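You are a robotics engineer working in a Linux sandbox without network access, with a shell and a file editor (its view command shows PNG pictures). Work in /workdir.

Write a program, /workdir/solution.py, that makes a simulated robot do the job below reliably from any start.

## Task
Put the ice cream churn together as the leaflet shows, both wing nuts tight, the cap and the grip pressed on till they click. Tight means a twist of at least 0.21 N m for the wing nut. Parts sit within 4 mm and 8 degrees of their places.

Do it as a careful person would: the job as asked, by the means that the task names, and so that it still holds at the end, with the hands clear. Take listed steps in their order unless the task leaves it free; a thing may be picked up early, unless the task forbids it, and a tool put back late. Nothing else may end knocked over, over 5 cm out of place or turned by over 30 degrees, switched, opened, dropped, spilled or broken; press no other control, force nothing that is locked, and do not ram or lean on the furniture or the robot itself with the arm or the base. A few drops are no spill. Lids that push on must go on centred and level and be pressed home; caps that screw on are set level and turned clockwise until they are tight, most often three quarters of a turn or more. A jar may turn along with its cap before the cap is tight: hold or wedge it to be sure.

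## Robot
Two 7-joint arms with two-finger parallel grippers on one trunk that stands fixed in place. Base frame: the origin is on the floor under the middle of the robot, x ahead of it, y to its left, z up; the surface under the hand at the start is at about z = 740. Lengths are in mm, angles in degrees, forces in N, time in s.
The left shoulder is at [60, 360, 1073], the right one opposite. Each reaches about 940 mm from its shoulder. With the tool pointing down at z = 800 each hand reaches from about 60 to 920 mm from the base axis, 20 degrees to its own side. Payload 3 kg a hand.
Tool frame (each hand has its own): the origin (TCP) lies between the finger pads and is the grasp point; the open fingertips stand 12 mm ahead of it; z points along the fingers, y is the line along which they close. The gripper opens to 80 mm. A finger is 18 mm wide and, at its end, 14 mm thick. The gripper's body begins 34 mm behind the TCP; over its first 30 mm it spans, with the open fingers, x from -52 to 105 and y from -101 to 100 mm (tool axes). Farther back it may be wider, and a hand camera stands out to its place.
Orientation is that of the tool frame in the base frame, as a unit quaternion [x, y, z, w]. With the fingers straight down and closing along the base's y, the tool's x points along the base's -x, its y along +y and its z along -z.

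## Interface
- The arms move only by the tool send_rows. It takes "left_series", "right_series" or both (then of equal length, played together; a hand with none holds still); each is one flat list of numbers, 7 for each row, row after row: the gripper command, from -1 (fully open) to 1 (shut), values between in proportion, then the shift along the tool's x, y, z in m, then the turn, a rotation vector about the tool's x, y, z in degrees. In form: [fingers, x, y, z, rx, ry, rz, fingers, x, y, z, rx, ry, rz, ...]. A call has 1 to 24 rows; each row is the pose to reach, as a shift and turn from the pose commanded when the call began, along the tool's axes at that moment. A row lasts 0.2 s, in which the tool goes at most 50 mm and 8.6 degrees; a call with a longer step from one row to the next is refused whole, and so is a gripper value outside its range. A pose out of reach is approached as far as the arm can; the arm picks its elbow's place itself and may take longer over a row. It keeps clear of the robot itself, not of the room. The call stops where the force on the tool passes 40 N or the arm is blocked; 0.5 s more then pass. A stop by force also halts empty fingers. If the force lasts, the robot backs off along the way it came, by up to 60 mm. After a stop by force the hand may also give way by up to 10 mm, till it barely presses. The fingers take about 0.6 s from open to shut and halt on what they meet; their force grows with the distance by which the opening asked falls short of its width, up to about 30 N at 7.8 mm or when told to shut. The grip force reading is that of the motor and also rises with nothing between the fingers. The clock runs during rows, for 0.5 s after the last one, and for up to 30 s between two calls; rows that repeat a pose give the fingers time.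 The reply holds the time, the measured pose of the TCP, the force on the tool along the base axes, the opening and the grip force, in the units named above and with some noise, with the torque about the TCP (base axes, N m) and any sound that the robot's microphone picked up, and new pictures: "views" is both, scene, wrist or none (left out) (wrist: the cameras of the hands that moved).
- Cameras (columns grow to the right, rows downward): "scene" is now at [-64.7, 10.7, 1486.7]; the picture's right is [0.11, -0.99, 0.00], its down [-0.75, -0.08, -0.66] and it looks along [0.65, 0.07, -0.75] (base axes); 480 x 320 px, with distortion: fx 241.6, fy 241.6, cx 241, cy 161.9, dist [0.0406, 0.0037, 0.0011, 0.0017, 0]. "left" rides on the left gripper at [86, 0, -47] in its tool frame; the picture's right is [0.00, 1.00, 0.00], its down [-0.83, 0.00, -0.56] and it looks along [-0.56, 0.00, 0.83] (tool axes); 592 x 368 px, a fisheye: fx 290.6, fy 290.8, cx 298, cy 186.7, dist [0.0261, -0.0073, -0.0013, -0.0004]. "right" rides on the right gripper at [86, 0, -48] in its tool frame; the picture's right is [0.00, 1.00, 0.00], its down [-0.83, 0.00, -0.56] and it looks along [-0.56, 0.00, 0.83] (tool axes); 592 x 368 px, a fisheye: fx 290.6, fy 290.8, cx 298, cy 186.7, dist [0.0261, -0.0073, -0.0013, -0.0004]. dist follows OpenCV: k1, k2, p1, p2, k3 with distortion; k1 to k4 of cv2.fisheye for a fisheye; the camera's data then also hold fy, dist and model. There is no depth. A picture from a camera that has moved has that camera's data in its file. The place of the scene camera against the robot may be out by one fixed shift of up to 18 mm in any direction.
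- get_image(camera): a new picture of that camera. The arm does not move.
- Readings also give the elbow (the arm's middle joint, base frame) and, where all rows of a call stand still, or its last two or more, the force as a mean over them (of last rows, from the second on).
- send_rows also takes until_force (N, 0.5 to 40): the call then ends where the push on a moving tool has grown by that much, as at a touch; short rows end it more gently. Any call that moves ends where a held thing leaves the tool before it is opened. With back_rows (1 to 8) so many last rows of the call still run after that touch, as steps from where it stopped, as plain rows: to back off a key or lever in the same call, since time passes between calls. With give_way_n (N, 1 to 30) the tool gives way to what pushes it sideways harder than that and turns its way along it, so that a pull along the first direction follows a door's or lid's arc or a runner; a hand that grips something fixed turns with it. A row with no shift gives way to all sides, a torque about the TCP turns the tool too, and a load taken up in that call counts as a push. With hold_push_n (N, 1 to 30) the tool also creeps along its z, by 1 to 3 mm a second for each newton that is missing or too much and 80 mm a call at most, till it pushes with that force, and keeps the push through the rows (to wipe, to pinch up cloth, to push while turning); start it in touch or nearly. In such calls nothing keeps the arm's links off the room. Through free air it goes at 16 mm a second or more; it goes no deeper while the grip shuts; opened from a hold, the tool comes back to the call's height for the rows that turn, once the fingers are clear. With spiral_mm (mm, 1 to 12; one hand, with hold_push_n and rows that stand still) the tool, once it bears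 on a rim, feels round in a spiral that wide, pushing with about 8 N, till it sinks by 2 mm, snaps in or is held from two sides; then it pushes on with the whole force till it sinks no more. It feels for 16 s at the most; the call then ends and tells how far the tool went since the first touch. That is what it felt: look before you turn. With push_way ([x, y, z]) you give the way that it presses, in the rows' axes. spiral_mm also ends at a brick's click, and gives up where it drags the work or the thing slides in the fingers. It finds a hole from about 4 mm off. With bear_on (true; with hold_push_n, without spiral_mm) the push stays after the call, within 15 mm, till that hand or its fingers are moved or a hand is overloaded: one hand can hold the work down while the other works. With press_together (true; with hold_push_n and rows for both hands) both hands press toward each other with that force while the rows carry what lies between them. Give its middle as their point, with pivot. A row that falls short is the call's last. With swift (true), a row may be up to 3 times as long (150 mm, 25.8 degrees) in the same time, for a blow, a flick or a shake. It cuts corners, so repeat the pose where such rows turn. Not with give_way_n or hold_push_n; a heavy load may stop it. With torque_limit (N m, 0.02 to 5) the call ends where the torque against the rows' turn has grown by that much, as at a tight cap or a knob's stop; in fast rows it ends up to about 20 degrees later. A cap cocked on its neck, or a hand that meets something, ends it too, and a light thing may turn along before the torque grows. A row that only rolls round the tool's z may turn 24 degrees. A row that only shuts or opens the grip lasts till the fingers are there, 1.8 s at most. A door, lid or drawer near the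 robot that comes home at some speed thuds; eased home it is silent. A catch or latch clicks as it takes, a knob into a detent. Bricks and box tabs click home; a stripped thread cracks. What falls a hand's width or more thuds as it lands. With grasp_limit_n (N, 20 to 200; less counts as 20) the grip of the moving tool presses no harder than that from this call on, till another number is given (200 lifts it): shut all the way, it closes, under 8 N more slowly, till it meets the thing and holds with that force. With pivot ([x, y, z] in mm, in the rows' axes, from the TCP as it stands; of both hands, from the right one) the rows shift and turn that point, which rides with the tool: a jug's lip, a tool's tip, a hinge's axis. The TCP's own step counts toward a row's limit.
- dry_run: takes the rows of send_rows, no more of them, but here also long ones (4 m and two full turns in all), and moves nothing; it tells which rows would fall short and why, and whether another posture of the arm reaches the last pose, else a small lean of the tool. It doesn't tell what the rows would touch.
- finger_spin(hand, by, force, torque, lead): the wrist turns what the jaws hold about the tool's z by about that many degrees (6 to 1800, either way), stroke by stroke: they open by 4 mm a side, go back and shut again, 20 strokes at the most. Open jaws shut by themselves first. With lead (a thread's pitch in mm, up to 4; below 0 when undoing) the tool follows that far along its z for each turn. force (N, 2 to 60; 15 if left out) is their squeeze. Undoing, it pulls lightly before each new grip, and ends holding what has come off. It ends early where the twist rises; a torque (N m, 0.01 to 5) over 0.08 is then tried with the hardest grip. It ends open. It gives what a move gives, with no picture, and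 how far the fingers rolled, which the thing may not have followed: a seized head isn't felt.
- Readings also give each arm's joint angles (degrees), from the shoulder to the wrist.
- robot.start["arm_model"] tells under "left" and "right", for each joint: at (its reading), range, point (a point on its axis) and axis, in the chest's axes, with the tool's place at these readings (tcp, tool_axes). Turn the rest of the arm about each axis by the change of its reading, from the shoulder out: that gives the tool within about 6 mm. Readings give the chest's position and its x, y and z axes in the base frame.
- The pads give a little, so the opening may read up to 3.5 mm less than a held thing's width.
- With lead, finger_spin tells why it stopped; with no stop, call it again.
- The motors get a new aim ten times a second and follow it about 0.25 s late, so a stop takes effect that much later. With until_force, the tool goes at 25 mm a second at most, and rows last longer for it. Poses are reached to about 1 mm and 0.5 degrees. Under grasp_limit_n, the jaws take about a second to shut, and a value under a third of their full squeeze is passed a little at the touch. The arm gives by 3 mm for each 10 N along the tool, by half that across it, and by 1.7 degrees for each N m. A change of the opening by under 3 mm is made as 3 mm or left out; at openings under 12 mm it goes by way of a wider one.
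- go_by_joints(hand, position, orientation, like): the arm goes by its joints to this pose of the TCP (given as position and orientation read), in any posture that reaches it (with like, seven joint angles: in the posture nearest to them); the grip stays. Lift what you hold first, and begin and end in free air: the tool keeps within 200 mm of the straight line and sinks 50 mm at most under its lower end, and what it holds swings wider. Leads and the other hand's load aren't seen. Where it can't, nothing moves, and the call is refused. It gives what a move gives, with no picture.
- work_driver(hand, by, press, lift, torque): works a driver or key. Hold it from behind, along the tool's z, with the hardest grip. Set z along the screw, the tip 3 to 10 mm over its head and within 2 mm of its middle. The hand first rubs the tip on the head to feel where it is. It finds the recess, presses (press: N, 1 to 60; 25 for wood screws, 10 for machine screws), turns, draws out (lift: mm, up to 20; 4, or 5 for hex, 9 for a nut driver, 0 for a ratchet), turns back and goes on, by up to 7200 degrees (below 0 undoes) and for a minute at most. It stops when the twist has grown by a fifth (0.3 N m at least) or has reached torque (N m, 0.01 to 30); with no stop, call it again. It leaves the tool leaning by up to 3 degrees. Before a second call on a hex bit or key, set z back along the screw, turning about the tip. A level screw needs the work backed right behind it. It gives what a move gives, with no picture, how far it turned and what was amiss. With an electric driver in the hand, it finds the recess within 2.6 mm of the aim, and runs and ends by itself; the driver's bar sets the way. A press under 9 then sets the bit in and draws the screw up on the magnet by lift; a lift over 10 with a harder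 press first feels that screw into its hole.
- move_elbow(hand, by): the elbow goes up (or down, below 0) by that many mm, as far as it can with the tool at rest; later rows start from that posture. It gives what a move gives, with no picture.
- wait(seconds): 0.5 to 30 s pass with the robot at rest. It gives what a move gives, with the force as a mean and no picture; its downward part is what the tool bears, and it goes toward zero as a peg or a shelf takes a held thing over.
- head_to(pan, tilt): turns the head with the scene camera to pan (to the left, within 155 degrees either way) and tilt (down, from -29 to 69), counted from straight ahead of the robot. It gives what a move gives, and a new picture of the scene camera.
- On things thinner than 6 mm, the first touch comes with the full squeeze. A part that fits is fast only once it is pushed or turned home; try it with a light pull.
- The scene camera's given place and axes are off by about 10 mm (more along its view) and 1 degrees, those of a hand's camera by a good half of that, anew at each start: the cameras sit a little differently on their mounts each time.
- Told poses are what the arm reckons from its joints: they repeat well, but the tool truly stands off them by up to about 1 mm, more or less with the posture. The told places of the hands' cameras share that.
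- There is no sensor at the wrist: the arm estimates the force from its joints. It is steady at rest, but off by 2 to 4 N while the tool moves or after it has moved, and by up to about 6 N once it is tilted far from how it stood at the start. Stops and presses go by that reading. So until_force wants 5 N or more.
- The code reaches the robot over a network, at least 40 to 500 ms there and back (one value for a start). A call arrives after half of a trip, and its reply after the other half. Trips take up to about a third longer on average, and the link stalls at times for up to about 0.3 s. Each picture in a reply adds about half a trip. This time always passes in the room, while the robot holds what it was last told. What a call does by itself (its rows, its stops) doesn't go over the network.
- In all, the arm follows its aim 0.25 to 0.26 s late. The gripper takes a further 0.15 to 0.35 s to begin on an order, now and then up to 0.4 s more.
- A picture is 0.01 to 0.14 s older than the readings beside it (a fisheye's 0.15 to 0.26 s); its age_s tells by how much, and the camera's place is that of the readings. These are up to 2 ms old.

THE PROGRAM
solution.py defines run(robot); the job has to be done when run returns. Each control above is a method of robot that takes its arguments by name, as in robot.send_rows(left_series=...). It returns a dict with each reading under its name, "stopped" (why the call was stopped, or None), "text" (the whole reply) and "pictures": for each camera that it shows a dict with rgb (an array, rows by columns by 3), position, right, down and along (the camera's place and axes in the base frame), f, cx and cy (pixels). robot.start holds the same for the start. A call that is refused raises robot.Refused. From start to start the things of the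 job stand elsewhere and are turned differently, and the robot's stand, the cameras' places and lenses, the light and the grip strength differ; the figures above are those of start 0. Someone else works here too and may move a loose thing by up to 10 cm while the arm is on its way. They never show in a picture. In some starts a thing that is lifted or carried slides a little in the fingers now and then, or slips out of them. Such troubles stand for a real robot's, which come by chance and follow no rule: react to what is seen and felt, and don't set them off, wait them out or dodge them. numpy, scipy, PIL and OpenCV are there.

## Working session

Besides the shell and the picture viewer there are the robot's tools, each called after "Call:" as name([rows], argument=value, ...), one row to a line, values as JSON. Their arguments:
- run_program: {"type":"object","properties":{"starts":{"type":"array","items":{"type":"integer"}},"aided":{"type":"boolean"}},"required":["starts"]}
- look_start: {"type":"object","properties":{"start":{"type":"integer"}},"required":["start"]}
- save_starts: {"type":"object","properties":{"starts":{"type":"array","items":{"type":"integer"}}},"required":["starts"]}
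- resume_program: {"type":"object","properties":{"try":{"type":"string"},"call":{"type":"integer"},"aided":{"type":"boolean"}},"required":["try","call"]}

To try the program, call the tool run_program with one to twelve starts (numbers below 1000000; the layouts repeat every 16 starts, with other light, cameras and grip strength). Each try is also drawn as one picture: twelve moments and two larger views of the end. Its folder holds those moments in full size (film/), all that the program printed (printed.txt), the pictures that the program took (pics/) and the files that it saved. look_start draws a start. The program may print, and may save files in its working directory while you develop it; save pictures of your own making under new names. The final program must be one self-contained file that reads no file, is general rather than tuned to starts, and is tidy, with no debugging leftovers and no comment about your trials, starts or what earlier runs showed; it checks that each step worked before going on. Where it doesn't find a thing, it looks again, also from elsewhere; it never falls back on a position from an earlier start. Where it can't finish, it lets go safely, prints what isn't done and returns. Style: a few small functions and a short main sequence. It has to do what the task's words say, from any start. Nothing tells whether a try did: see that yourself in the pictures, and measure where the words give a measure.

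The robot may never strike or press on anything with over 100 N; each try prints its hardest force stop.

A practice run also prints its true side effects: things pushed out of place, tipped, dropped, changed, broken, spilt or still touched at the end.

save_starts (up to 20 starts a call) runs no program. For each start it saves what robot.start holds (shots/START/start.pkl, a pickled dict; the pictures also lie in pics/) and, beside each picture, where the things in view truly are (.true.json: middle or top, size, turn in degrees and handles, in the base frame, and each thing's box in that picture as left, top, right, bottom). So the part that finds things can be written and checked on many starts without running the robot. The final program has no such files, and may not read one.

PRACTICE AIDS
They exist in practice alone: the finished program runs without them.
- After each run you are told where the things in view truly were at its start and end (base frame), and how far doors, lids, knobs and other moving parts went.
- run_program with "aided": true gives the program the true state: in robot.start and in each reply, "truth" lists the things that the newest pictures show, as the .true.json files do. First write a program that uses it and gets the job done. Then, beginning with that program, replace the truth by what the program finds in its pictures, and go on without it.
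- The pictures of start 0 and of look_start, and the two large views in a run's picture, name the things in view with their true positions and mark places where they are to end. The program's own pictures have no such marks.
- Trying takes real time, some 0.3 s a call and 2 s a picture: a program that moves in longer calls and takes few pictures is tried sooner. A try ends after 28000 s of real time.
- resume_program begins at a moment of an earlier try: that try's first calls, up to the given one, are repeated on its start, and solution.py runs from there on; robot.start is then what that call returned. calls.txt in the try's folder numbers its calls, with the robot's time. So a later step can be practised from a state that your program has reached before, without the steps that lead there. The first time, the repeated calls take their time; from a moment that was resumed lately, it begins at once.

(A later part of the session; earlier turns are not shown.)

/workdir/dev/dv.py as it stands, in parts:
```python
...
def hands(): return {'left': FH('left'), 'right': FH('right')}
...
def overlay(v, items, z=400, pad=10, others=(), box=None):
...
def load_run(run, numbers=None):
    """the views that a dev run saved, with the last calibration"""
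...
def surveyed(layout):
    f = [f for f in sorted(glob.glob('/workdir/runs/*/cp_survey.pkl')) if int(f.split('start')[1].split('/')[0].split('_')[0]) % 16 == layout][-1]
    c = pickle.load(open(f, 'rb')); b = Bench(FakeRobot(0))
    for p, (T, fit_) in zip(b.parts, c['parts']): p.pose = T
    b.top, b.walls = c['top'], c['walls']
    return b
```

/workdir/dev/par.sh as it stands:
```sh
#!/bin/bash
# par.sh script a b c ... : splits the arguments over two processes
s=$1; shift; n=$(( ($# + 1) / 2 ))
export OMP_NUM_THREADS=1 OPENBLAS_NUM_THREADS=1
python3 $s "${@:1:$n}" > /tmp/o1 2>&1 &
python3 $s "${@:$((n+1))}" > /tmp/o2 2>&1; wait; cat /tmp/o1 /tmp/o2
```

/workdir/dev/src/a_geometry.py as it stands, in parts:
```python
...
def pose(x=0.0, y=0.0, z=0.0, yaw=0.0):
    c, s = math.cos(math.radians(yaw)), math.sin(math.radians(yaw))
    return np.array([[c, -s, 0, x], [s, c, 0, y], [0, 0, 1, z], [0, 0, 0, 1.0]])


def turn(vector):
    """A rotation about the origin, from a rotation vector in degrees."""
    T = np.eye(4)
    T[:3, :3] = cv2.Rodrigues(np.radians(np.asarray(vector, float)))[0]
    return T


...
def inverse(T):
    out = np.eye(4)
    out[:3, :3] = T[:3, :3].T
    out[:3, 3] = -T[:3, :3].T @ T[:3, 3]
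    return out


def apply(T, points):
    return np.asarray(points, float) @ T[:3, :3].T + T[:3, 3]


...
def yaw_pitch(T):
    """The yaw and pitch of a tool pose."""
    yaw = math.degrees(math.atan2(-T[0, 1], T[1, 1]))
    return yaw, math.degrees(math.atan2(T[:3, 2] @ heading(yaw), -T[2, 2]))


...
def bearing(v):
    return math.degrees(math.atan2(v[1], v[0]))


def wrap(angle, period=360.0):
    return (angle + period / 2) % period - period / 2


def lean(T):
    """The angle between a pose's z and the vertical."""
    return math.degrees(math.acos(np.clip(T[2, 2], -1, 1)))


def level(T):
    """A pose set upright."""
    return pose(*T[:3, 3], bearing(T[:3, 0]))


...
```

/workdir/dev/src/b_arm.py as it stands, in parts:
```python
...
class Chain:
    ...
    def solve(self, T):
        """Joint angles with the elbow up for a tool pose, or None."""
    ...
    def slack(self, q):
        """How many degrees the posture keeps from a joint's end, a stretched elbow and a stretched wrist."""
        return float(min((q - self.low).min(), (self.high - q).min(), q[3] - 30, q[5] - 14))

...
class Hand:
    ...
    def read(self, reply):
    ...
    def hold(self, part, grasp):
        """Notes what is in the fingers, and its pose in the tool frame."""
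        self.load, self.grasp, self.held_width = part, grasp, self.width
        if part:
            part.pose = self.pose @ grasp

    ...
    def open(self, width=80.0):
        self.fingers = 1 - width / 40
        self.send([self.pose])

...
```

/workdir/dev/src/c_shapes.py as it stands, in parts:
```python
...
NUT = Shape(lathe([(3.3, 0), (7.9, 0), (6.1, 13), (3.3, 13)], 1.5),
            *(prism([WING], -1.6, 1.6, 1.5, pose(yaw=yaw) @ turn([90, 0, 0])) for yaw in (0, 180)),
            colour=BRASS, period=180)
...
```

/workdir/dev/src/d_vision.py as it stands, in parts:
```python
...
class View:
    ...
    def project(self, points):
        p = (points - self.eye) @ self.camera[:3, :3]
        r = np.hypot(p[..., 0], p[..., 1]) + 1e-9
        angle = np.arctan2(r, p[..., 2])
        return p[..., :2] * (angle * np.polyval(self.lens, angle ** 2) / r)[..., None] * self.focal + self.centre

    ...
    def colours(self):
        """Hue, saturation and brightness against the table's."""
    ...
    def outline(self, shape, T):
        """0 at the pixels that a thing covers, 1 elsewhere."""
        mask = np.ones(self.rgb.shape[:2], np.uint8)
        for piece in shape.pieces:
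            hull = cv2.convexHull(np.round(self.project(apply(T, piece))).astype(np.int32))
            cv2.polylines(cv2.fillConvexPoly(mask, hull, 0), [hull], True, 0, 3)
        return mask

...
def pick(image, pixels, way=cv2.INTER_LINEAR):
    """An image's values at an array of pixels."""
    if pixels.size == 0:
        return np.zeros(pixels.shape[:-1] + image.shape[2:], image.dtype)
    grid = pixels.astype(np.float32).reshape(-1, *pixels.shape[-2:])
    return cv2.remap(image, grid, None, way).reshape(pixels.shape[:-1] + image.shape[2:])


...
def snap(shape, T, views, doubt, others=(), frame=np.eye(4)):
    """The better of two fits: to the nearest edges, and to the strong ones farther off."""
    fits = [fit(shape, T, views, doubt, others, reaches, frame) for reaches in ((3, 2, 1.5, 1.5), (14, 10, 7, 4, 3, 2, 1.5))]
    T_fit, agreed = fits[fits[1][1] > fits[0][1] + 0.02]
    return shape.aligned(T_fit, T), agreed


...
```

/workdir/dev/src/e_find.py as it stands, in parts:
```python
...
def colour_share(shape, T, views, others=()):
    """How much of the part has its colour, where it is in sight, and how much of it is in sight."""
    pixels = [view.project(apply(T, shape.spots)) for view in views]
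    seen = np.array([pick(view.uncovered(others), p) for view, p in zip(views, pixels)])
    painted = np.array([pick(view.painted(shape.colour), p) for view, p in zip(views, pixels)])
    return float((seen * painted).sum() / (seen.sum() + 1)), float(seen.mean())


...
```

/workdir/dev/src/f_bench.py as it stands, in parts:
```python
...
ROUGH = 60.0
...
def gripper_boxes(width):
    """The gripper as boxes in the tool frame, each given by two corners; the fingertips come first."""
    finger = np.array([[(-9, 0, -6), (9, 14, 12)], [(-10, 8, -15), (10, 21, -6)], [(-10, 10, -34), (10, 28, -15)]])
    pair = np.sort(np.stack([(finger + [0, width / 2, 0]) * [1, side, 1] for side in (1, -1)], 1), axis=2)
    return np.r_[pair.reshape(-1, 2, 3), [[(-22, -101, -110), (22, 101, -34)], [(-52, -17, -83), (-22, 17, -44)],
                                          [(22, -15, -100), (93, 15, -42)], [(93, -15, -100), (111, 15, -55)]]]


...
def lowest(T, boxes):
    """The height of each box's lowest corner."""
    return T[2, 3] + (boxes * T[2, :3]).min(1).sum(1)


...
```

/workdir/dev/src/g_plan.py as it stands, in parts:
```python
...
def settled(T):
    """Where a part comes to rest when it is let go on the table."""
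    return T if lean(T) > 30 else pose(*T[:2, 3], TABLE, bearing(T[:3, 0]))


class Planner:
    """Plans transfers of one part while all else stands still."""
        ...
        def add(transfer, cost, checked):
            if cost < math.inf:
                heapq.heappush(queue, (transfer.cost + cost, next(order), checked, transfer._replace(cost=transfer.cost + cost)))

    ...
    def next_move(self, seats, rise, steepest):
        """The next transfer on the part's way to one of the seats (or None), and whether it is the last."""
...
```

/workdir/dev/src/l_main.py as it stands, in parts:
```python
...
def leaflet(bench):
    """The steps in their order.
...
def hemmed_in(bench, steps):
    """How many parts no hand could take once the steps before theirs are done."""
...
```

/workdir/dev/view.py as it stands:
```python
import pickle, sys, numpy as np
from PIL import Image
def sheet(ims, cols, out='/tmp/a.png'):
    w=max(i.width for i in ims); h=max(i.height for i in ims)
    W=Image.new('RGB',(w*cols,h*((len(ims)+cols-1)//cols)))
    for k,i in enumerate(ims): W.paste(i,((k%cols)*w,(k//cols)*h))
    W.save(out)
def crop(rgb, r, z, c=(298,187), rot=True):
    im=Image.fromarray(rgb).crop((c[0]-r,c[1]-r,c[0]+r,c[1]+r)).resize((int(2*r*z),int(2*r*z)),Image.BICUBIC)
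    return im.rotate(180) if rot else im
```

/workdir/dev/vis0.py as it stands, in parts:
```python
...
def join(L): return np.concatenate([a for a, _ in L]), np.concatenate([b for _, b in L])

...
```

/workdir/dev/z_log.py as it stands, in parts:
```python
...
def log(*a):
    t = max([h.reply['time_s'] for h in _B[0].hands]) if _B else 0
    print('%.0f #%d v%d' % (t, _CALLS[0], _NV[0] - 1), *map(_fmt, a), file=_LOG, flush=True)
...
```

View /tmp/a.png

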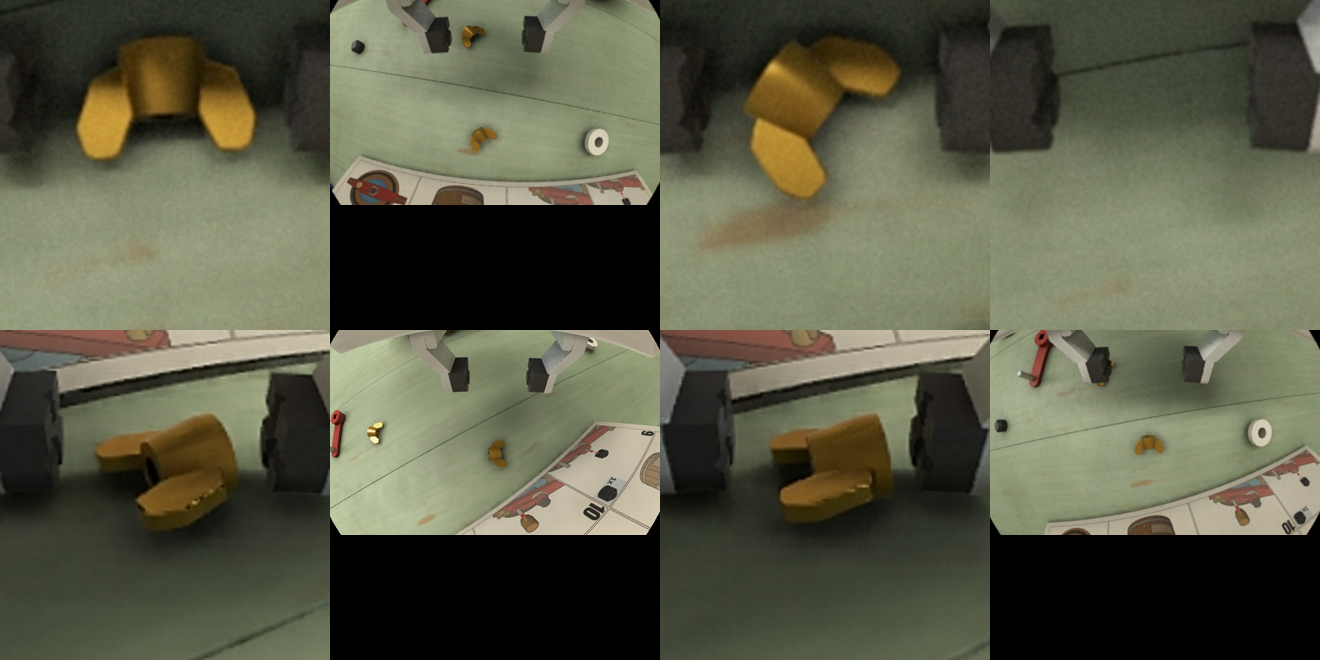

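```bash
cd /workdir/dev; cat > t_lying.py <<'E'
from dv import *
import re
rows=[]
for d in sorted(glob.glob('/workdir/runs/0[34][0-9]_start*/log.txt')):
    if int(d.split('/')[3][:3])<33: continue
    L=open(d).read().split('\n'); w=None
    for i,l in enumerate(L):
        m=re.search(r'plan wing nut .* w(\d+) goal',l)
        if m: w=int(m.group(1))
        m=re.match(r'\d+ #\d+ v(\d+) approach wing nut -> True <(\S+) (\S+) (\S+) y(\S+) l(\S+)>',l)
        if m and float(m.group(6))>60:
            k=int(m.group(1)); v=pickle.load(open(d[:-7]+'v%03d.pkl'%k,'rb'))
            x,y,z,yaw,tl=map(float,m.groups()[1:]); T=pose(x,y,748.2,yaw)@turn([tl,0,0])
            tk=next(q for q in L[i+1:] if ' take ' in q)
            nxt=' '.join(L[i+1:i+8])
            tool=v['pose']; tips=apply(inverse(tool)@T,[[16.4,0,14.2],[-16.4,0,14.2]])
            ang=abs(wrap(yaw_pitch(tool)[0]+90-yaw,180))
            rows.append((round(yaw_pitch(tool)[1]),round(ang),w,'ok ' if 'True' in tk else 'BAD',tk.split()[-1],'slip' if 'slip' in nxt else '',d.split('/')[3][:3]+'_'+d.split('start')[1][:-8],k,'z%.1f'%z,'low %.1f'%(lowest(tool,gripper_boxes(40))[:2].min()-740), tips[:,[0,2]].mean(0).round(1)))
rows.sort(key=lambda r:(r[1]>10,r[0]))
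import collections
c=collections.Counter((r[0],r[3]) for r in rows if r[1]<=10); print(sorted(c.items()))
seen=set()
for r in rows:
    if r[1]>10 or r[3]=='BAD' or (r[0],r[3]) not in seen: print(*r)
    seen.add((r[0],r[3]))
E
python3 t_lying.py
```

```text
[((-38, 'BAD'), 1), ((-15, 'ok '), 3), ((-10, 'ok '), 10), ((0, 'ok '), 13), ((10, 'ok '), 3), ((30, 'ok '), 48)]
-38 5 33 BAD 46.10  040_57 62 z749.0 low 2.0 [-3.5 11.6]
-15 0 33 ok  31.50  036_49 102 z748.5 low 0.6 [-3.6  8.2]
-10 1 33 ok  31.70  034_41 84 z748.2 low 1.4 [-5.1  8.3]
0 1 33 ok  31.70  034_35 122 z747.8 low 0.9 [-0.5  7.2]
10 1 33 ok  31.50 slip 036_43 69 z748.2 low 2.7 [7.3 9.2]
30 0 33 ok  31.40  034_35 93 z747.6 low -0.2 [5.4 7.3]
-45 68 27 BAD 39.60  034_35 71 z748.5 low 0.9 [-6.4  7.9]
-45 88 22 BAD 34.60  034_35 75 z748.5 low 1.6 [-6.2  9.2]
-45 89 22 BAD 34.60  034_35 78 z748.6 low 0.5 [-5.6  8.1]
-45 89 21 BAD 34.60  034_35 81 z748.6 low 0.4 [-5.6  8.1]
-45 89 21 BAD 34.60  034_35 84 z748.7 low 0.8 [-5.4  8.7]
-45 56 29 BAD 41.80  040_57 66 z748.6 low 2.1 [-4.7 11.2]
-30 80 24 BAD 36.80  036_45 78 z748.3 low 0.3 [-4.7  8.2]
-30 47 30 ok  27.30  040_51 90 z749.2 low 1.1 [-7.9  7.2]
-15 70 26 BAD 39.20  040_57 105 z748.6 low 0.8 [-2.8  8.6]
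-10 46 30 BAD 43.10  036_48 61 z747.9 low 1.0 [-2.   8.6]
-10 13 32 ok  30.80  036_48 71 z747.7 low 0.6 [-0.7  8.4]
0 64 27 BAD 40.00  036_45 62 z748.6 low 3.0 [1.7 9.4]
0 64 27 BAD 40.80  036_45 66 z748.7 low 1.5 [1.7 7.9]
0 40 30 BAD 43.00  036_45 70 z748.5 low 2.0 [2.7 8.4]
0 84 22 ok  18.40  040_56 96 z748.7 low 1.2 [0.8 7.6]
10 78 24 BAD 36.80  036_45 74 z748.6 low 2.2 [5.4 9.1]
10 84 23 BAD 35.50  040_53 62 z748.5 low 1.0 [4.  8.1]
10 68 27 BAD 39.40  040_53 66 z748.0 low 0.5 [5.7 7.3]
10 80 24 BAD 36.50  040_60 90 z748.1 low 0.3 [5.8 7.1]
10 73 25 BAD 38.60  040_60 94 z748.1 low 1.4 [6.3 8.1]
15 36 31 ok  28.80  040_53 70 z748.4 low 1.1 [1.5 9.3]
15 68 27 BAD 39.60  040_57 78 z748.5 low 1.2 [7.1 7.9]
15 83 23 BAD 36.00  040_57 98 z748.5 low 0.9 [5.1 8.1]
15 70 26 BAD 39.20  040_57 102 z748.6 low 0.5 [4.3 7.8]
20 47 30 ok  28.00  036_45 82 z748.5 low 1.9 [ 2.8 10.2]
20 20 31 ok  30.10  040_53 102 z747.8 low 1.2 [9.2 7.1]
20 21 31 ok  30.00  040_60 98 z748.0 low 1.7 [ 0.7 10.8]
30 89 22 ok  18.20  034_35 87 z747.9 low -0.3 [4.2 8. ]
30 55 29 BAD 42.20  034_41 70 z747.6 low 0.5 [2.6 9.8]
30 66 27 BAD 40.60  034_41 74 z747.6 low 0.4 [4.7 8.7]
30 86 22 ok  17.50  034_41 78 z747.7 low 0.7 [5.8 8.2]
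```

```bash
cd /workdir/dev; grep -n -A12 'v59 plan wing' ../runs/040_start57/log.txt | cut -c1-260; python3 - <<'E'
from dv import *
V,H,b=load_run('040_start57',{60,61,62,63})
for k,v in V.items(): print(k, v.d['pose'][:3,3], np.round(yaw_pitch(v.d['pose']),1), v.poses[5][:3,3], v.poses[6][:3,3])
h=b.hands[1]; T=V[62].d['pose']; q=h.chain.solve(T); print(q, h.chain.slack(q))
E
```

```text
82:411 #166 v59 plan wing nut <830.7 1.3 747.2 y84.6 l100.0> (Tr(right yp[120. -38.] w33 goal<473.8 -94.8 748.2 y34.6 l100.0>) c446 False)
83-442 #171 v60 find_again wing nut -> True <829.0 0.7 747.2 y84.9 l100.0>
84-450 #175 v62 approach wing nut -> True <828.9 0.8 749.0 y85.2 l100.0>
85-456 #178 v62 take wing nut -> False w 46.10
86-456 #178 v62 plan wing nut <828.9 0.8 749.0 y85.2 l100.0> (Tr(right yp[120. -30.] w32 goal<475.9 -93.0 748.2 y15.2 l100.0>) c553 False)
87-471 #180 v63 find_again wing nut -> False <856.4 -11.6 748.1 y136.0 l100.0>
88-471 #180 v63 approach wing nut -> False <856.4 -11.6 748.1 y136.0 l100.0>
89-471 #180 v63 take wing nut -> False w 46.10
90-471 #180 v63 plan wing nut <856.4 -11.6 748.1 y136.0 l100.0> (Tr(right yp[120. -45.] w29 goal<472.0 -101.6 748.2 y86.0 l100.0>) c592 False)
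91-481 #182 v64 find_again wing nut -> True <856.6 -11.4 748.1 y136.8 l100.0>
92-489 #186 v66 approach wing nut -> True <856.4 -11.2 748.6 y136.6 l100.0>
93-494 #189 v66 take wing nut -> False w 41.80
94-494 #189 v66 plan wing nut <856.4 -11.2 748.6 y136.6 l100.0> (Tr(right yp[120. -45.] w29 goal<472.0 -101.7 748.2 y86.6 l100.0>) c750 False)
60 [779.6  11.7 834.4] [169.8 -37.9] [830.68   1.3  747.2 ] [741.93 -48.78 747.18]
61 [810.7   5.1 791.6] [170.  -38.1] [829.03   0.66 747.23] [741.93 -48.78 747.18]
62 [838.4  -0.1 757. ] [170.1 -38.1] [828.91   0.78 747.93] [741.93 -48.78 747.18]
63 [790.2  -9.2 842.7] [-169.9  -30.1] [828.87   0.77 749.  ] [741.93 -48.78 747.18]
[  33.27   78.29  -13.9    49.2   -26.78   26.66 -114.87] 12.655167402486047
```

```bash
cd /workdir/dev; cat > t_plan.py <<'E'
from dv import *
def plan_all(b):
    line=''
    for st in leaflet(b):
        part=st.part; goals=[level(st.host.pose@pose(st.x,0,st.z+10*(part is b.lid),y)) for y in st.yaws]
        txt=''; worst=0
        for k in range(5):
            tr,final=Planner(b,part).next_move(goals,st.looks[0],5 if part.shape is NUT else 90)
            if tr is None: txt+='FAIL'; worst=1e9; break
            c=tr.cost-min(lean(tr.goal),30)**2/5; worst=max(worst,c+(150 if k>1 else 0))
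            txt+='[%s%d%s%s:%d]'%(tr.hand.side[0],round(yaw_pitch(part.pose@tr.tool)[1]),'R'*int(tr.hold.cost>=ROUGH),'' if final else '>%d'%lean(tr.goal),c)
            part.pose=settled(tr.goal)
            if final: break
        if worst>230: line+=f' {part.name.split()[-1]}'+txt
        part.pose=st.host.pose@pose(st.x,0,st.z)
    return line
if __name__=='__main__':
  for s in map(int,sys.argv[1:]):
    b=surveyed(s); t0=time.time()
    print(s,'tub',b.tub.pose[:2,3].round(),'hemmed',hemmed_in(b,leaflet(b)),plan_all(b),'t%.0f'%(time.time()-t0),flush=True)
E
./par.sh t_plan.py $(seq 0 15); grep -v '   >' ../runs/040_start51/log.txt | grep -v measure_load | cut -c1-150 | awk 'NR<16 || /plan wing nut|in_the_way/' | head -30
```

```text
0 tub [582. 139.] hemmed 0  t45
1 tub [627. 101.] hemmed 0  t62
2 tub [521.  21.] hemmed 0  t43
3 tub [714. 212.] hemmed 1  nutFAIL t47
4 tub [560.  19.] hemmed 0  t67
5 tub [560.  69.] hemmed 0  t39
6 tub [624. -81.] hemmed 0  t68
7 tub [559. 123.] hemmed 0  t53
8 tub [620.  98.] hemmed 0  grip[l20>10:233][l0:9] t27
9 tub [649. 117.] hemmed 1  nut[r30R>100:254][l30>20:187][l0:23] bushFAIL t38
10 tub [620. 113.] hemmed 0  t43
11 tub [501. 122.] hemmed 0  t28
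12 tub [671.  53.] hemmed 0  t43
13 tub [ 455. -152.] hemmed 0  t38
14 tub [441. 108.] hemmed 0  t37
15 tub [621. 193.] hemmed 0  t25
72 #31 v13 find -> None
72 #31 v13 CHECKPOINT survey real 131
72 #31 v13 roomier_place -> Tr(left yp[-55.   0.] w10 goal<495.2 193.0 740.0 y-84.9 l0.0>) c34
114 #35 v14 find_again tub -> True <716.3 211.6 739.9 y-84.5 l0.0>
121 #39 v16 approach tub -> True <716.1 211.6 740.1 y-84.6 l0.0>
123 #40 v16 take tub -> True w 9.60
138 #46 v17 churn MOVED <496.5 193.2 741.4 y-83.9 l0.9> <503.0 197.3 739.6 y-87.2 l0.0>
138 #46 v17 roomier_place -> Tr(right yp[63.  0.] w10 goal<504.9 157.3 739.6 y-87.2 l0.0>) c0
158 #50 v18 find_again tub -> True <500.7 198.2 739.9 y-87.5 l0.0>
165 #54 v20 approach tub -> True <500.6 198.2 740.0 y-87.5 l0.0>
167 #55 v20 take tub -> True w 9.60
172 #59 v21 churn MOVED <506.5 159.9 746.0 y-88.8 l1.2> <513.1 165.0 739.7 y-87.6 l0.0>
172 #59 v21 roomier_place -> Tr(right yp[62.  0.] w10 goal<479.3 143.6 739.7 y-87.6 l0.0>) c0
182 #61 v22 find_again tub -> True <513.3 165.0 739.9 y-87.5 l0.0>
189 #65 v24 approach tub -> True <513.1 165.2 740.0 y-87.6 l0.0>
464 #201 v67 plan wing nut <880.2 67.1 746.3 y-128.4 l100.0> (Tr(left yp[ 90. -50.] w33 goal<765.8 190.5 742.7 y0.0 l20.0>) c341 False)
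511 #215 v72 plan wing nut <879.0 68.0 747.6 y-128.9 l100.0> (Tr(left yp[ 90. -50.] w33 goal<765.8 190.5 742.7 y-0.0 l20.0>) c491 False)
555 #229 v77 plan wing nut <879.1 67.9 747.8 y-127.2 l100.0> (Tr(left yp[ 90. -50.] w33 goal<765.8 190.5 742.7 y0.0 l20.0>) c661 False)
597 #242 v82 plan wing nut <878.9 68.1 747.6 y-127.2 l100.0> (Tr(left yp[-90.  30.] w30 goal<643.7 469.1 748.2 y132.8 l100.0>) c468 False)
639 #255 v87 plan wing nut <879.2 68.3 747.6 y-126.5 l100.0> (Tr(left yp[ 60. -30.] w30 goal<640.9 472.1 748.2 y103.5 l100.0>) c481 False)
694 #274 v92 plan wing nut <640.9 472.1 748.2 y103.5 l100.0> (Tr(left yp[ 90. -50.] w33 goal<765.8 190.5 742.7 y-0.0 l20.0>) c235 False)
734 #291 v97 plan wing nut <765.8 190.5 740.0 y-0.0 l0.0> (Tr(left yp[-58.   0.] w33 goal<508.1 58.0 891.5 y32.5 l0.0>) c17 True)
932 #418 v119 plan wing nut <581.0 98.8 747.8 y72.5 l100.0> (None False)
932 #418 v119 in_the_way FAILED the wing nut is out of reach
957 #430 v125 plan wing nut <580.2 97.9 748.2 y72.1 l100.0> (None False)
957 #430 v125 in_the_way FAILED the wing nut is out of reach
986 #443 v131 plan wing nut <580.4 98.2 748.0 y71.6 l100.0> (None False)
986 #443 v131 in_the_way FAILED the wing nut is out of reach
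1014 #456 v137 plan wing nut <580.2 97.9 748.1 y72.7 l100.0> (None False)
1014 #456 v137 in_the_way FAILED the wing nut is out of reach
```

```bash
cd /workdir/dev; sed -n '/v67 plan wing/,/v87 plan wing/p' ../runs/040_start51/log.txt | cut -c1-170 | head -12; python3 sv.py 440 3 '040_51/68' 83 88 69 70 71; python3 - <<'E'
from dv import *
for s in (3,9):
    b=surveyed(s); print(s,[(p.name,*p.pose[:2,3].round().astype(int).tolist()) for p in b.parts])
    w=b.walls[b.walls[:,2]<741]; print([(y,int(w[abs(w[:,1]-y)<8][:,0].min())) for y in range(-200,500,50) if (abs(w[:,1]-y)<8).any()])
V,H,b=load_run('040_start51',{68,83,88})
for k,v in V.items(): print(k, v.d['pose'][:3,3], np.round(yaw_pitch(v.d['pose']),1), v.project(np.array([[879,68,748.]])))
E
```

```text
464 #201 v67 plan wing nut <880.2 67.1 746.3 y-128.4 l100.0> (Tr(left yp[ 90. -50.] w33 goal<765.8 190.5 742.7 y0.0 l20.0>) c341 False)
511 #215 v72 find -> None
511 #215 v72 find_again wing nut -> False <879.0 68.0 747.6 y-128.9 l100.0>
511 #215 v72 approach wing nut -> False <879.0 68.0 747.6 y-128.9 l100.0>
511 #215 v72 take wing nut -> False w 79.80
511 #215 v72 plan wing nut <879.0 68.0 747.6 y-128.9 l100.0> (Tr(left yp[ 90. -50.] w33 goal<765.8 190.5 742.7 y-0.0 l20.0>) c491 False)
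555 #229 v77 find -> None
555 #229 v77 find_again wing nut -> False <879.1 67.9 747.8 y-127.2 l100.0>
555 #229 v77 approach wing nut -> False <879.1 67.9 747.8 y-127.2 l100.0>
555 #229 v77 take wing nut -> False w 79.80
555 #229 v77 plan wing nut <879.1 67.9 747.8 y-127.2 l100.0> (Tr(left yp[ 90. -50.] w33 goal<765.8 190.5 742.7 y0.0 l20.0>) c661 False)
597 #242 v82 find -> None
3 [('tub', 714, 212), ('lid', 596, 454), ('yoke', 570, -284), ('crank', 587, -66), ('can', 917, 256), ('wing nut', 880, 67), ('wing nut', 581, 99), ('grip', 689, -192), ('bush', 808, 387), ('dasher', 796, 527), ('cap', 878, -295)]
[(-100, 1004), (-50, 984), (0, 984), (50, 984), (100, 984), (150, 984), (200, 984), (250, 1012), (300, 1032), (350, 1060)]
9 [('tub', 649, 117), ('lid', 492, 422), ('yoke', 456, -2), ('crank', 674, -119), ('can', 802, 345), ('wing nut', 831, 1), ('wing nut', 742, -49), ('grip', 600, -235), ('bush', 850, 135), ('dasher', 748, 548), ('cap', 778, -224)]
[(-200, 988), (-150, 936), (-100, 928), (-50, 924), (0, 916), (50, 912), (100, 908), (150, 900), (200, 896), (250, 912)]
68 [830.  105.6 842.8] [-38.7  30.2] [[302.1  164.55]]
83 [821.9  67.4 842.6] [ 9.5 30.3] [[287.66 160.77]]
88 [822.6  65.9 841.8] [-170.   -30.3] [[312.62 159.05]]
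```

View /tmp/a.png

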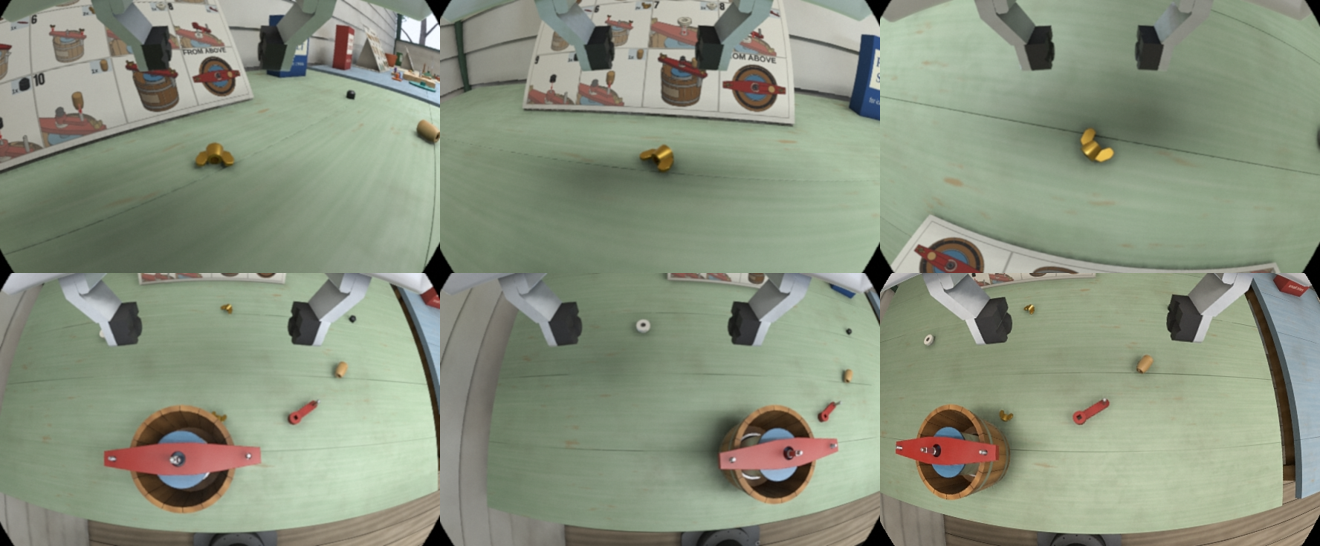

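```bash
cd /workdir/dev; cat src/d_vision.py src/e_find.py
```

```text
# ---------------------------------------------------------------- measuring in pictures

FINGER = [[(x, y, z) for x in (-9, 9) for y in (0, 14) for z in (-6, 12)],
          [(x, y, z) for x in (-10, 10) for y, z in ((8, -6), (15, -6), (14, -40), (28, -40), (27, -24))]]
FINE = (5, 3, 2, 1.5, 1.5)


class View:
    """A picture from a hand's fisheye camera, with the hand's state at that moment."""

    def __init__(self, picture, hand):
        self.hand, self.tool, self.width = hand, hand.pose, hand.width
        self.load = [(hand.load.shape, hand.load.pose)] if hand.load else []
        self.rgb = picture["rgb"]
        self.image = cv2.GaussianBlur(np.sqrt(self.rgb.astype(np.float32) + 8) * 16, (0, 0), 0.6)
        self.told = np.eye(4)
        axes = np.array([picture["right"], picture["down"], picture["along"]]).T
        self.told[:3, :3], self.told[:3, 3] = Rotation.from_matrix(axes).as_matrix(), picture["position"]
        self.focal = np.array([picture["f"], picture["fy"]])
        self.centre = np.array([picture["cx"], picture["cy"]])
        self.lens = np.r_[picture["dist"][::-1], 1]
        self.cache = {}

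    def cached(self, name, make):
        key = (name, self.hand.mount.tobytes() if name in ("camera", "open") else None)
        if key not in self.cache:
            self.cache[key] = make()
        return self.cache[key]

    @property
    def camera(self):
        mount = self.hand.mount
        return self.cached("camera", lambda: self.told @ pose(*mount[:3]) @ turn(mount[3:]))

    @property
    def eye(self):
        return self.camera[:3, 3]

    def project(self, points):
        p = (points - self.eye) @ self.camera[:3, :3]
        r = np.hypot(p[..., 0], p[..., 1]) + 1e-9
        angle = np.arctan2(r, p[..., 2])
        return p[..., :2] * (angle * np.polyval(self.lens, angle ** 2) / r)[..., None] * self.focal + self.centre

    def shift(self, points):
        """How the points' pixels change with a shift along each base axis."""
        pixels = self.project(points + 0.1 * np.eye(4, 3)[:, None])
        return (pixels[:3] - pixels[3]).transpose(1, 2, 0) / 0.1

    def on_level(self, pixels, z):
        """Where the rays through the pixels meet a level plane."""
        m = (np.asarray(pixels, float) - self.centre) / self.focal
        angle = bent = np.hypot(m[..., 0], m[..., 1]) + 1e-9
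        for _ in range(5):
            angle = bent / np.polyval(self.lens, angle ** 2)
        rays = np.concatenate([m * (np.sin(angle) / bent)[..., None], np.cos(angle)[..., None]], -1)
        rays = rays @ self.camera[:3, :3].T
        return self.eye + rays * ((z - self.eye[2]) / np.minimum(rays[..., 2], -0.05))[..., None]

    def open_mask(self):
        """The pixels that are neither at the border nor behind a finger."""
        rows, columns = np.indices(self.rgb.shape[:2])
        mask = (np.hypot(columns - self.centre[0], rows - self.centre[1]) < 1.07 * self.focal[0]).astype(np.uint8)
        for piece, side in itertools.product(FINGER, (-1, 1)):
            corners = (np.array(piece) + [0, self.width / 2, 0]) * [1, side, 1]
            cv2.fillConvexPoly(mask, cv2.convexHull(self.project(apply(self.tool, corners)).astype(np.int32)), 0)
        return cv2.erode(mask, np.ones((7, 7), np.uint8), borderValue=0)

    def shows(self, pixels):
        return pick(self.cached("open", self.open_mask), pixels, cv2.INTER_NEAREST) > 0

    def tint(self):
        """Each pixel's red and blue against its green, as one complex number, and its brightness."""
        logs = np.log(cv2.GaussianBlur(self.rgb.astype(np.float32), (0, 0), 0.8) + 6)
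        return logs[..., 0] - logs[..., 1] + 1j * (logs[..., 2] - logs[..., 1]), logs.mean(2)

    def colours(self):
        """Hue, saturation and brightness against the table's."""
        tint, light = self.tint()
        if self.hand.table_tint is None:
            shown = tint[self.open_mask() > 0]
            self.hand.table_tint = complex(np.median(shown.real), np.median(shown.imag))
        tint -= self.hand.table_tint
        table = (abs(tint) < 0.05).astype(np.float32) + 1e-4
        around = cv2.blur(light * table, (81, 81)) / cv2.blur(table, (81, 81))
        return np.dstack([np.angle(tint, deg=True), abs(tint), light - around]).astype(np.float32)

    def painted(self, colour):
        """1 at the pixels of a colour, or of one of several, and 0 elsewhere."""
        masks = (cv2.inRange(self.cached("colours", self.colours), *bounds.T) for bounds in np.reshape(colour, (-1, 3, 2)) * 1.0)
        return self.cached(colour, lambda: np.max(list(masks), axis=0) / np.float32(255))

    def outline(self, shape, T):
        """0 at the pixels that a thing covers, 1 elsewhere."""
        mask = np.ones(self.rgb.shape[:2], np.uint8)
        for piece in shape.pieces:
            hull = cv2.convexHull(np.round(self.project(apply(T, piece))).astype(np.int32))
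            cv2.polylines(cv2.fillConvexPoly(mask, hull, 0), [hull], True, 0, 3)
        return mask

    def uncovered(self, others):
        """1 at the pixels in sight that none of these things covers, 0 elsewhere."""
        masks = [self.cached(T.tobytes(), lambda: self.outline(shape, T)) for shape, T in [*others, *self.load]]
        return np.min([self.cached("open", self.open_mask), *masks], axis=0)

    def slopes(self):
        dx, dy = (cv2.Sobel(self.image, cv2.CV_32F, *order, scale=0.125) for order in ((1, 0), (0, 1)))
        return np.dstack([(dx * dx).sum(2), (dx * dy).sum(2), (dy * dy).sum(2)])

    def edges(self, shape, T, others=()):
        """A model's visible edges: points, pixels, normals in the picture, and the pixels' change with a shift."""
        points, tangents, outline = shape.edges(T, self.eye, [*others, *(o for o in self.load if o[0] is not shape)])
        pixels = self.project(points)
        keep = self.shows(pixels)
        points, tangents, outline, pixels = points[keep], tangents[keep], outline[keep], pixels[keep]
        shift = self.shift(points)
        along = np.einsum("nij,nj->ni", shift, tangents)
        normals = along[:, ::-1] * [-1, 1] / (np.linalg.norm(along, axis=1)[:, None] + 1e-9)
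        return points, pixels, normals, shift, np.where(outline, 1.0, 0.4)

    def support(self, pixels, normals):
        """From 0 to 1, how clearly the picture has an edge with these normals at these pixels."""
        xx, xy, yy = np.moveaxis(pick(self.cached("slopes", self.slopes), pixels), -1, 0)
        across = xx * normals[..., 0] ** 2 + 2 * xy * normals[..., 0] * normals[..., 1] + yy * normals[..., 1] ** 2
        slope = np.sqrt(np.maximum(across - 3 * (xx + yy - across), 0))
        return slope * slope / (slope * slope + 4 * slope + 30)

    def nearest_edges(self, pixels, normals, reach):
        """How far along its normal each pixel is from an edge in the picture, and how clear that edge is."""
        steps = np.arange(-reach - 1, reach + 1.01, 0.25)
        lines = pixels[:, None] + steps[:, None] * normals[:, None]
        aside = normals[:, None, ::-1] * [-1, 1]
        profile = sum(pick(self.image, lines + k * aside, cv2.INTER_CUBIC) for k in (-0.8, 0, 0.8)) / 3
        slope = np.linalg.norm(profile[:, 4:] - profile[:, :-4], axis=2)
        before, here, after, steps = slope[:, :-2], slope[:, 1:-1], slope[:, 2:], steps[3:-3]
        merit = ((here >= before) & (here > after)) * np.sqrt(here) * np.exp(-(steps / reach) ** 2)
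        best = (np.arange(len(pixels)), merit.argmax(1))
        bend = np.minimum(before[best] - 2 * here[best] + after[best], -1e-6)
        offset = steps[best[1]] + np.clip(0.125 * (before[best] - after[best]) / bend, -0.2, 0.2)
        return offset, (merit[best] > 0) * np.clip((here[best] - 2.5) / 8, 0, 1)


def pick(image, pixels, way=cv2.INTER_LINEAR):
    """An image's values at an array of pixels."""
    if pixels.size == 0:
        return np.zeros(pixels.shape[:-1] + image.shape[2:], image.dtype)
    grid = pixels.astype(np.float32).reshape(-1, *pixels.shape[-2:])
    return cv2.remap(image, grid, None, way).reshape(pixels.shape[:-1] + image.shape[2:])


def about(point, T):
    """The motion T with its rotation taken about a point."""
    return pose(*point) @ T @ pose(*-np.asarray(point))


def slide(poses, span, steps, score, plane=np.eye(3)[:2]):
    """Slides each pose within a plane to where it scores best. Returns them, the best first."""
    line = np.linspace(-span, span, 2 * steps + 1)
    shifts = np.array(list(itertools.product(line, line))) @ plane
    scores = [score(T, shifts) for T in poses]
    return [pose(*shifts[scores[i].argmax()]) @ poses[i] for i in np.argsort(-np.max(scores, axis=1))]


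def match_colour(shape, poses, views, span, steps=8):
    def score(T, shifts):
        spots = apply(T, shape.spots) + shifts[:, None]
        return sum(pick(view.painted(shape.colour), view.project(spots)).mean(1) for view in views)
    return slide(poses, span, steps, score)


def match_edges(shape, poses, views, span, others=(), steps=8, **options):
    def score(T, shifts):
        total, count = np.zeros(len(shifts)), 10.0
        for view in views:
            _, pixels, normals, shift, weight = view.edges(shape, T, others)
            total += view.support(pixels + (shift @ shifts.T).transpose(2, 0, 1), normals) @ weight
            count += weight.sum()
        return total / count
    return slide(poses, span, steps, score, **options)


def fit(shape, T, views, doubt, others=(), reaches=(3, 2, 1.5, 1.5), frame=np.eye(4), mount_doubt=None):
    """Fits a model's pose to the edges in the pictures. Returns it with the share of edges that agree.

    doubt is how far the pose may be off: a shift along and a turn about the axes of frame. With
    mount_doubt the camera's place on its hand is fitted too.
    """
    doubt = np.r_[doubt, np.zeros(6) if mount_doubt is None else mount_doubt] + 1e-4
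    total, agreed, R = np.zeros(12), 0.0, frame[:3, :3]
    for reach in reaches:
        middle, rows = apply(T, shape.middle), []
        for view in views:
            points, pixels, normals, shift, weight = view.edges(shape, T, others)
            offset, clear = view.nearest_edges(pixels, normals, reach)
            along, axes = np.einsum("ni,nij->nj", normals, shift), view.camera[:3, :3]
            rows.append(np.c_[along @ R, np.radians(np.cross(points - middle, along)) @ R, -along @ axes,
                              -np.radians(np.cross(points - view.eye, along)) @ axes, offset, clear, weight])
        rows = np.concatenate(rows)
        J, (offset, clear, weight) = rows[:, :12], rows[:, 12:].T
        step = np.zeros(12)
        for _ in range(8):
            trust = 4 * clear * weight / (1 + ((offset - J @ step) / (0.4 * reach)) ** 2) ** 2
            step = np.linalg.solve((J.T * trust) @ J + np.diag(doubt ** -2), (J.T * trust) @ offset - total / doubt ** 2)
        total += step
        T = pose(*R @ step[:3]) @ about(middle, turn(R @ step[3:6])) @ T
        if mount_doubt is not None:
            views[0].hand.mount = views[0].hand.mount + step[6:]
        agreed = float((clear * weight)[abs(offset - J @ step) < 0.7].sum() / (weight.sum() + 5))
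    return T, agreed


def snap(shape, T, views, doubt, others=(), frame=np.eye(4)):
    """The better of two fits: to the nearest edges, and to the strong ones farther off."""
    fits = [fit(shape, T, views, doubt, others, reaches, frame) for reaches in ((3, 2, 1.5, 1.5), (14, 10, 7, 4, 3, 2, 1.5))]
    T_fit, agreed = fits[fits[1][1] > fits[0][1] + 0.02]
    return shape.aligned(T_fit, T), agreed


def calibrate(T, views):
    """Finds where a camera sits on its hand from pictures of the tub. Returns the tub's pose and the fit's merit."""
    hand, rows, places = views[0].hand, [np.c_[np.zeros((3, 2)), np.eye(3) / 30]], [np.zeros(3)]
    for view in views:
        seen = match_edges(TUB, [raised(T, dz) for dz in range(-20, 21, 4)], [view], 24, steps=14)[0]
        seen, _ = fit(TUB, seen, [view], [3, 3, 3, 0.5, 0.5, 3])
        rows.append(np.c_[np.eye(3)[:, :2], -view.camera[:3, :3]])
        places.append(seen[:3, 3] - TABLE * UP)
    x, y, *shift = np.linalg.lstsq(np.concatenate(rows), np.concatenate(places), rcond=None)[0]
    hand.mount = hand.mount + np.r_[shift, 0, 0, 0]
    T = match_edges(TUB, [pose(x, y, TABLE, yaw) for yaw in range(0, 180, 2)], views[:3], 2, steps=1)[0]
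    return fit(TUB, T, views, [3, 3, 0, 0, 0, 2], reaches=(4, 3, 3, 2, 2, 1.5, 1.5), mount_doubt=[3] * 3 + [0.8] * 3)
# ---------------------------------------------------------------- finding things on the table

CELL = 4.0
GRID = np.stack(np.meshgrid(np.arange(240, 1100, CELL), np.arange(-700, 800, CELL), [0.0], indexing="ij"), -1)[:, :, 0]
BARE = ((-180, 180), (0, 0.075), (-9, 9))


def coverage(views, colour, z, others=()):
    """For each cell of a level, how many pictures show the colour there and how many show the cell."""
    painted, shown = np.zeros(GRID.shape[:2]), np.zeros(GRID.shape[:2])
    for view in views:
        pixels = view.project(GRID + z * UP)
        seen = pick(view.uncovered(others), pixels)
        painted += seen * pick(view.painted(colour), pixels)
        shown += seen
    return painted, shown


def patches(shape, rest, views, region, others=(), count=8):
    """The middles of the strongest patches of a shape's colour within a region of the grid."""
    spots = apply(rest, shape.spots)
    z, size = spots[:, 2].mean(), spots[:, :2].std(0).mean()
    painted, shown = coverage(views, shape.colour, z, others)
    inner, outer = (cv2.GaussianBlur(painted / (shown + 0.5), (0, 0), k * size / CELL) for k in (1, 2.5))
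    heat = (inner - 1.2 * outer) * region
    found, least = [], max(0.12 * heat.max(), 0.015)
    while len(found) < count and heat.max() > least:
        found.append(GRID.reshape(-1, 3)[heat.argmax()] + z * UP)
        heat[np.linalg.norm(GRID[..., :2] - found[-1][:2], axis=2) < 3 * size + 8] = 0
    return found


def resting(shape, T):
    """A shape's pose when it rests on the table turned as in T, with its spots over the origin."""
    x, y, _ = apply(T, shape.spots.mean(0))
    return pose(-x, -y, TABLE - (shape.points @ T[2, :3]).min() - T[2, 3]) @ T


def best_views(views, point, radius, others, count=3):
    """The nearest pictures that show a point and its surroundings."""
    def distance(view):
        shown = pick(view.uncovered(others), view.project(point + np.array([(x, y, 0) for x, y in disc(0.7 * radius)])))
        return np.linalg.norm(view.eye - point) + 1000 * max(0.9 - shown.mean(), 0)
    ranked = sorted(views, key=distance)[:count]
    return [view for view in ranked if distance(view) < 1.6 * distance(ranked[0])]


def colour_share(shape, T, views, others=()):
    """How much of the part has its colour, where it is in sight, and how much of it is in sight."""
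    pixels = [view.project(apply(T, shape.spots)) for view in views]
    seen = np.array([pick(view.uncovered(others), p) for view, p in zip(views, pixels)])
    painted = np.array([pick(view.painted(shape.colour), p) for view, p in zip(views, pixels)])
    return float((seen * painted).sum() / (seen.sum() + 1)), float(seen.mean())


def rest_fit(shape, T, views, others):
    """Fits a part that rests on the table. Returns a merit from 0 to 1 with its pose."""
    T, agreed = snap(shape, T, views, [4, 4, 0.3, 0, 0, 5], others)
    share, shown = colour_share(shape, T, views, others)
    return math.sqrt(agreed * share * min(1, shown / 0.5)), T


def locate(shape, rests, views, region, others=()):
    """The best match for a shape that rests on the table in one of these ways, with its merit from 0 to 1."""
    best, rests = (0.0, None), [resting(shape, rest) for rest in rests]
    for point in patches(shape, rests[0], views, region, others):
        near = best_views(views, point, shape.radius, others)
        for rest in rests if np.linalg.norm(near[0].eye - point) < 680 else ():
            turns = np.arange(0, 360 if abs(rest[2, 2]) < 0.99 else shape.period or 1, np.clip(400 / shape.radius, 4, 12))
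            poses = [pose(*point[:2], 0, yaw) @ rest for yaw in turns]
            poses = match_colour(shape, poses, near, 6 + shape.radius / 3)[:10]
            fits = [fit(shape, T, near, [3, 3, 0.3, 0, 0, 5], others, (4, 3, 2)) for T in match_edges(shape, poses, near, 4, others)[:3]]
            T, agreed = max(fits, key=lambda item: item[1])
            if agreed > 0.15:
                best = max(best, rest_fit(shape, T, near, others), key=lambda item: item[0])
        if best[0] > 0.7:
            break
    return best


def label_shown(tub, views):
    """Above 0 if the pictures show the pale label on the tub's -y side, below 0 if they show oak there."""
    angles, score = np.array([-52, -46, -40, -18, -9, 0, 9, 18, 40, 46, 52]), 0.0
    wall = apply(tub, [[77 * heading(a - 90) + z * UP for z in (50, 60, 70)] for a in angles])
    for view in views:
        facing = -tub[:3, 1] @ (view.eye - wall[5, 1]) / np.linalg.norm(view.eye - wall[5, 1])
        if facing > 0.1 and view.shows(view.project(wall)).all():
            red = pick(view.tint()[0].real, view.project(wall)).mean(1)
            score += facing ** 2 * np.clip(np.median(red[abs(angles) > 30]) - np.median(red[3:8]) - 0.08, -0.08, 0.08)
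    return score


def table_top(views, tub):
    """The cells of the table that nothing big stands on, the tub aside."""
    painted, shown = coverage(views, BARE, TABLE)
    bare = (painted > 0.25 * np.maximum(shown, 1)) | (np.linalg.norm(GRID[..., :2] - tub[:2, 3], axis=2) < 120)
    bare = cv2.morphologyEx(bare.astype(np.uint8), cv2.MORPH_OPEN, np.ones((3, 3)))
    outline = max(cv2.findContours(bare, cv2.RETR_EXTERNAL, cv2.CHAIN_APPROX_NONE)[0], key=cv2.contourArea)
    top = cv2.fillPoly(np.zeros_like(bare), [outline], 1)
    return cv2.morphologyEx(top, cv2.MORPH_CLOSE, cv2.getStructuringElement(cv2.MORPH_ELLIPSE, (25, 25))) > 0
```

```bash
cd /workdir/dev; cat > t_x.py <<'E'
from dv import *
V,H,b=load_run('040_start51',{68,73,83,88})
ims=[]
for k,v in V.items():
    T0=v.poses[5]; oth=[(p.shape,T) for j,(p,T) in enumerate(zip(b.parts,v.poses)) if j!=5 and T is not None]
    T,ag=snap(NUT,T0,[v],[4,4,.3,0,0,5],oth)
    px=v.project(apply(T,NUT.spots)); c=pick(v.colours(),px)
    print(k,T0[:3,3],T[:3,3],bearing(T[:3,0]),'agreed %.2f'%ag,colour_share(NUT,T,[v],oth),np.percentile(c,[10,50,90],axis=0).T.ravel())
    print('  unc',[ (p.name, round(float(pick(v.outline(p.shape,T_),px).mean()),2)) for p,T_ in zip(b.parts,v.poses) if T_ is not None and p is not b.parts[5] and pick(v.outline(p.shape,T_),px).mean()<.9])
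    ims.append(overlay(v,[(NUT,T)],330,others=oth))
sheet(ims,4)
E
python3 t_x.py
```

```text
68 [880.17  67.07 746.28] [882.5   65.64 746.3 ] -127.75561456906648 agreed 0.75 (0.0, 0.0) [-74.16 -64.34 -61.63   0.63   0.82   1.02  -1.2   -0.57  -0.27]
  unc [('tub', 0.0)]
73 [878.97  68.03 747.64] [881.45  66.51 747.4 ] -127.23271169893555 agreed 0.77 (0.0, 0.0) [-73.96 -64.23 -61.33   0.64   0.81   0.99  -1.22  -0.55  -0.29]
  unc [('tub', 0.0)]
83 [878.88  68.09 747.61] [881.01  67.22 747.61] -127.92892162665115 agreed 0.69 (0.0, 0.0) [-69.09 -64.09 -62.34   0.65   0.81   0.91  -0.66  -0.49   0.01]
  unc [('tub', 0.0), ('can', 0.0), ('dasher', 0.0)]
88 [879.25  68.33 747.55] [879.62  67.11 747.43] -126.79846311269013 agreed 0.79 (0.9876543209876543, 1.0) [-67.65 -64.89 -62.66   0.58   0.73   0.9   -0.62  -0.07   0.23]
  unc []
```

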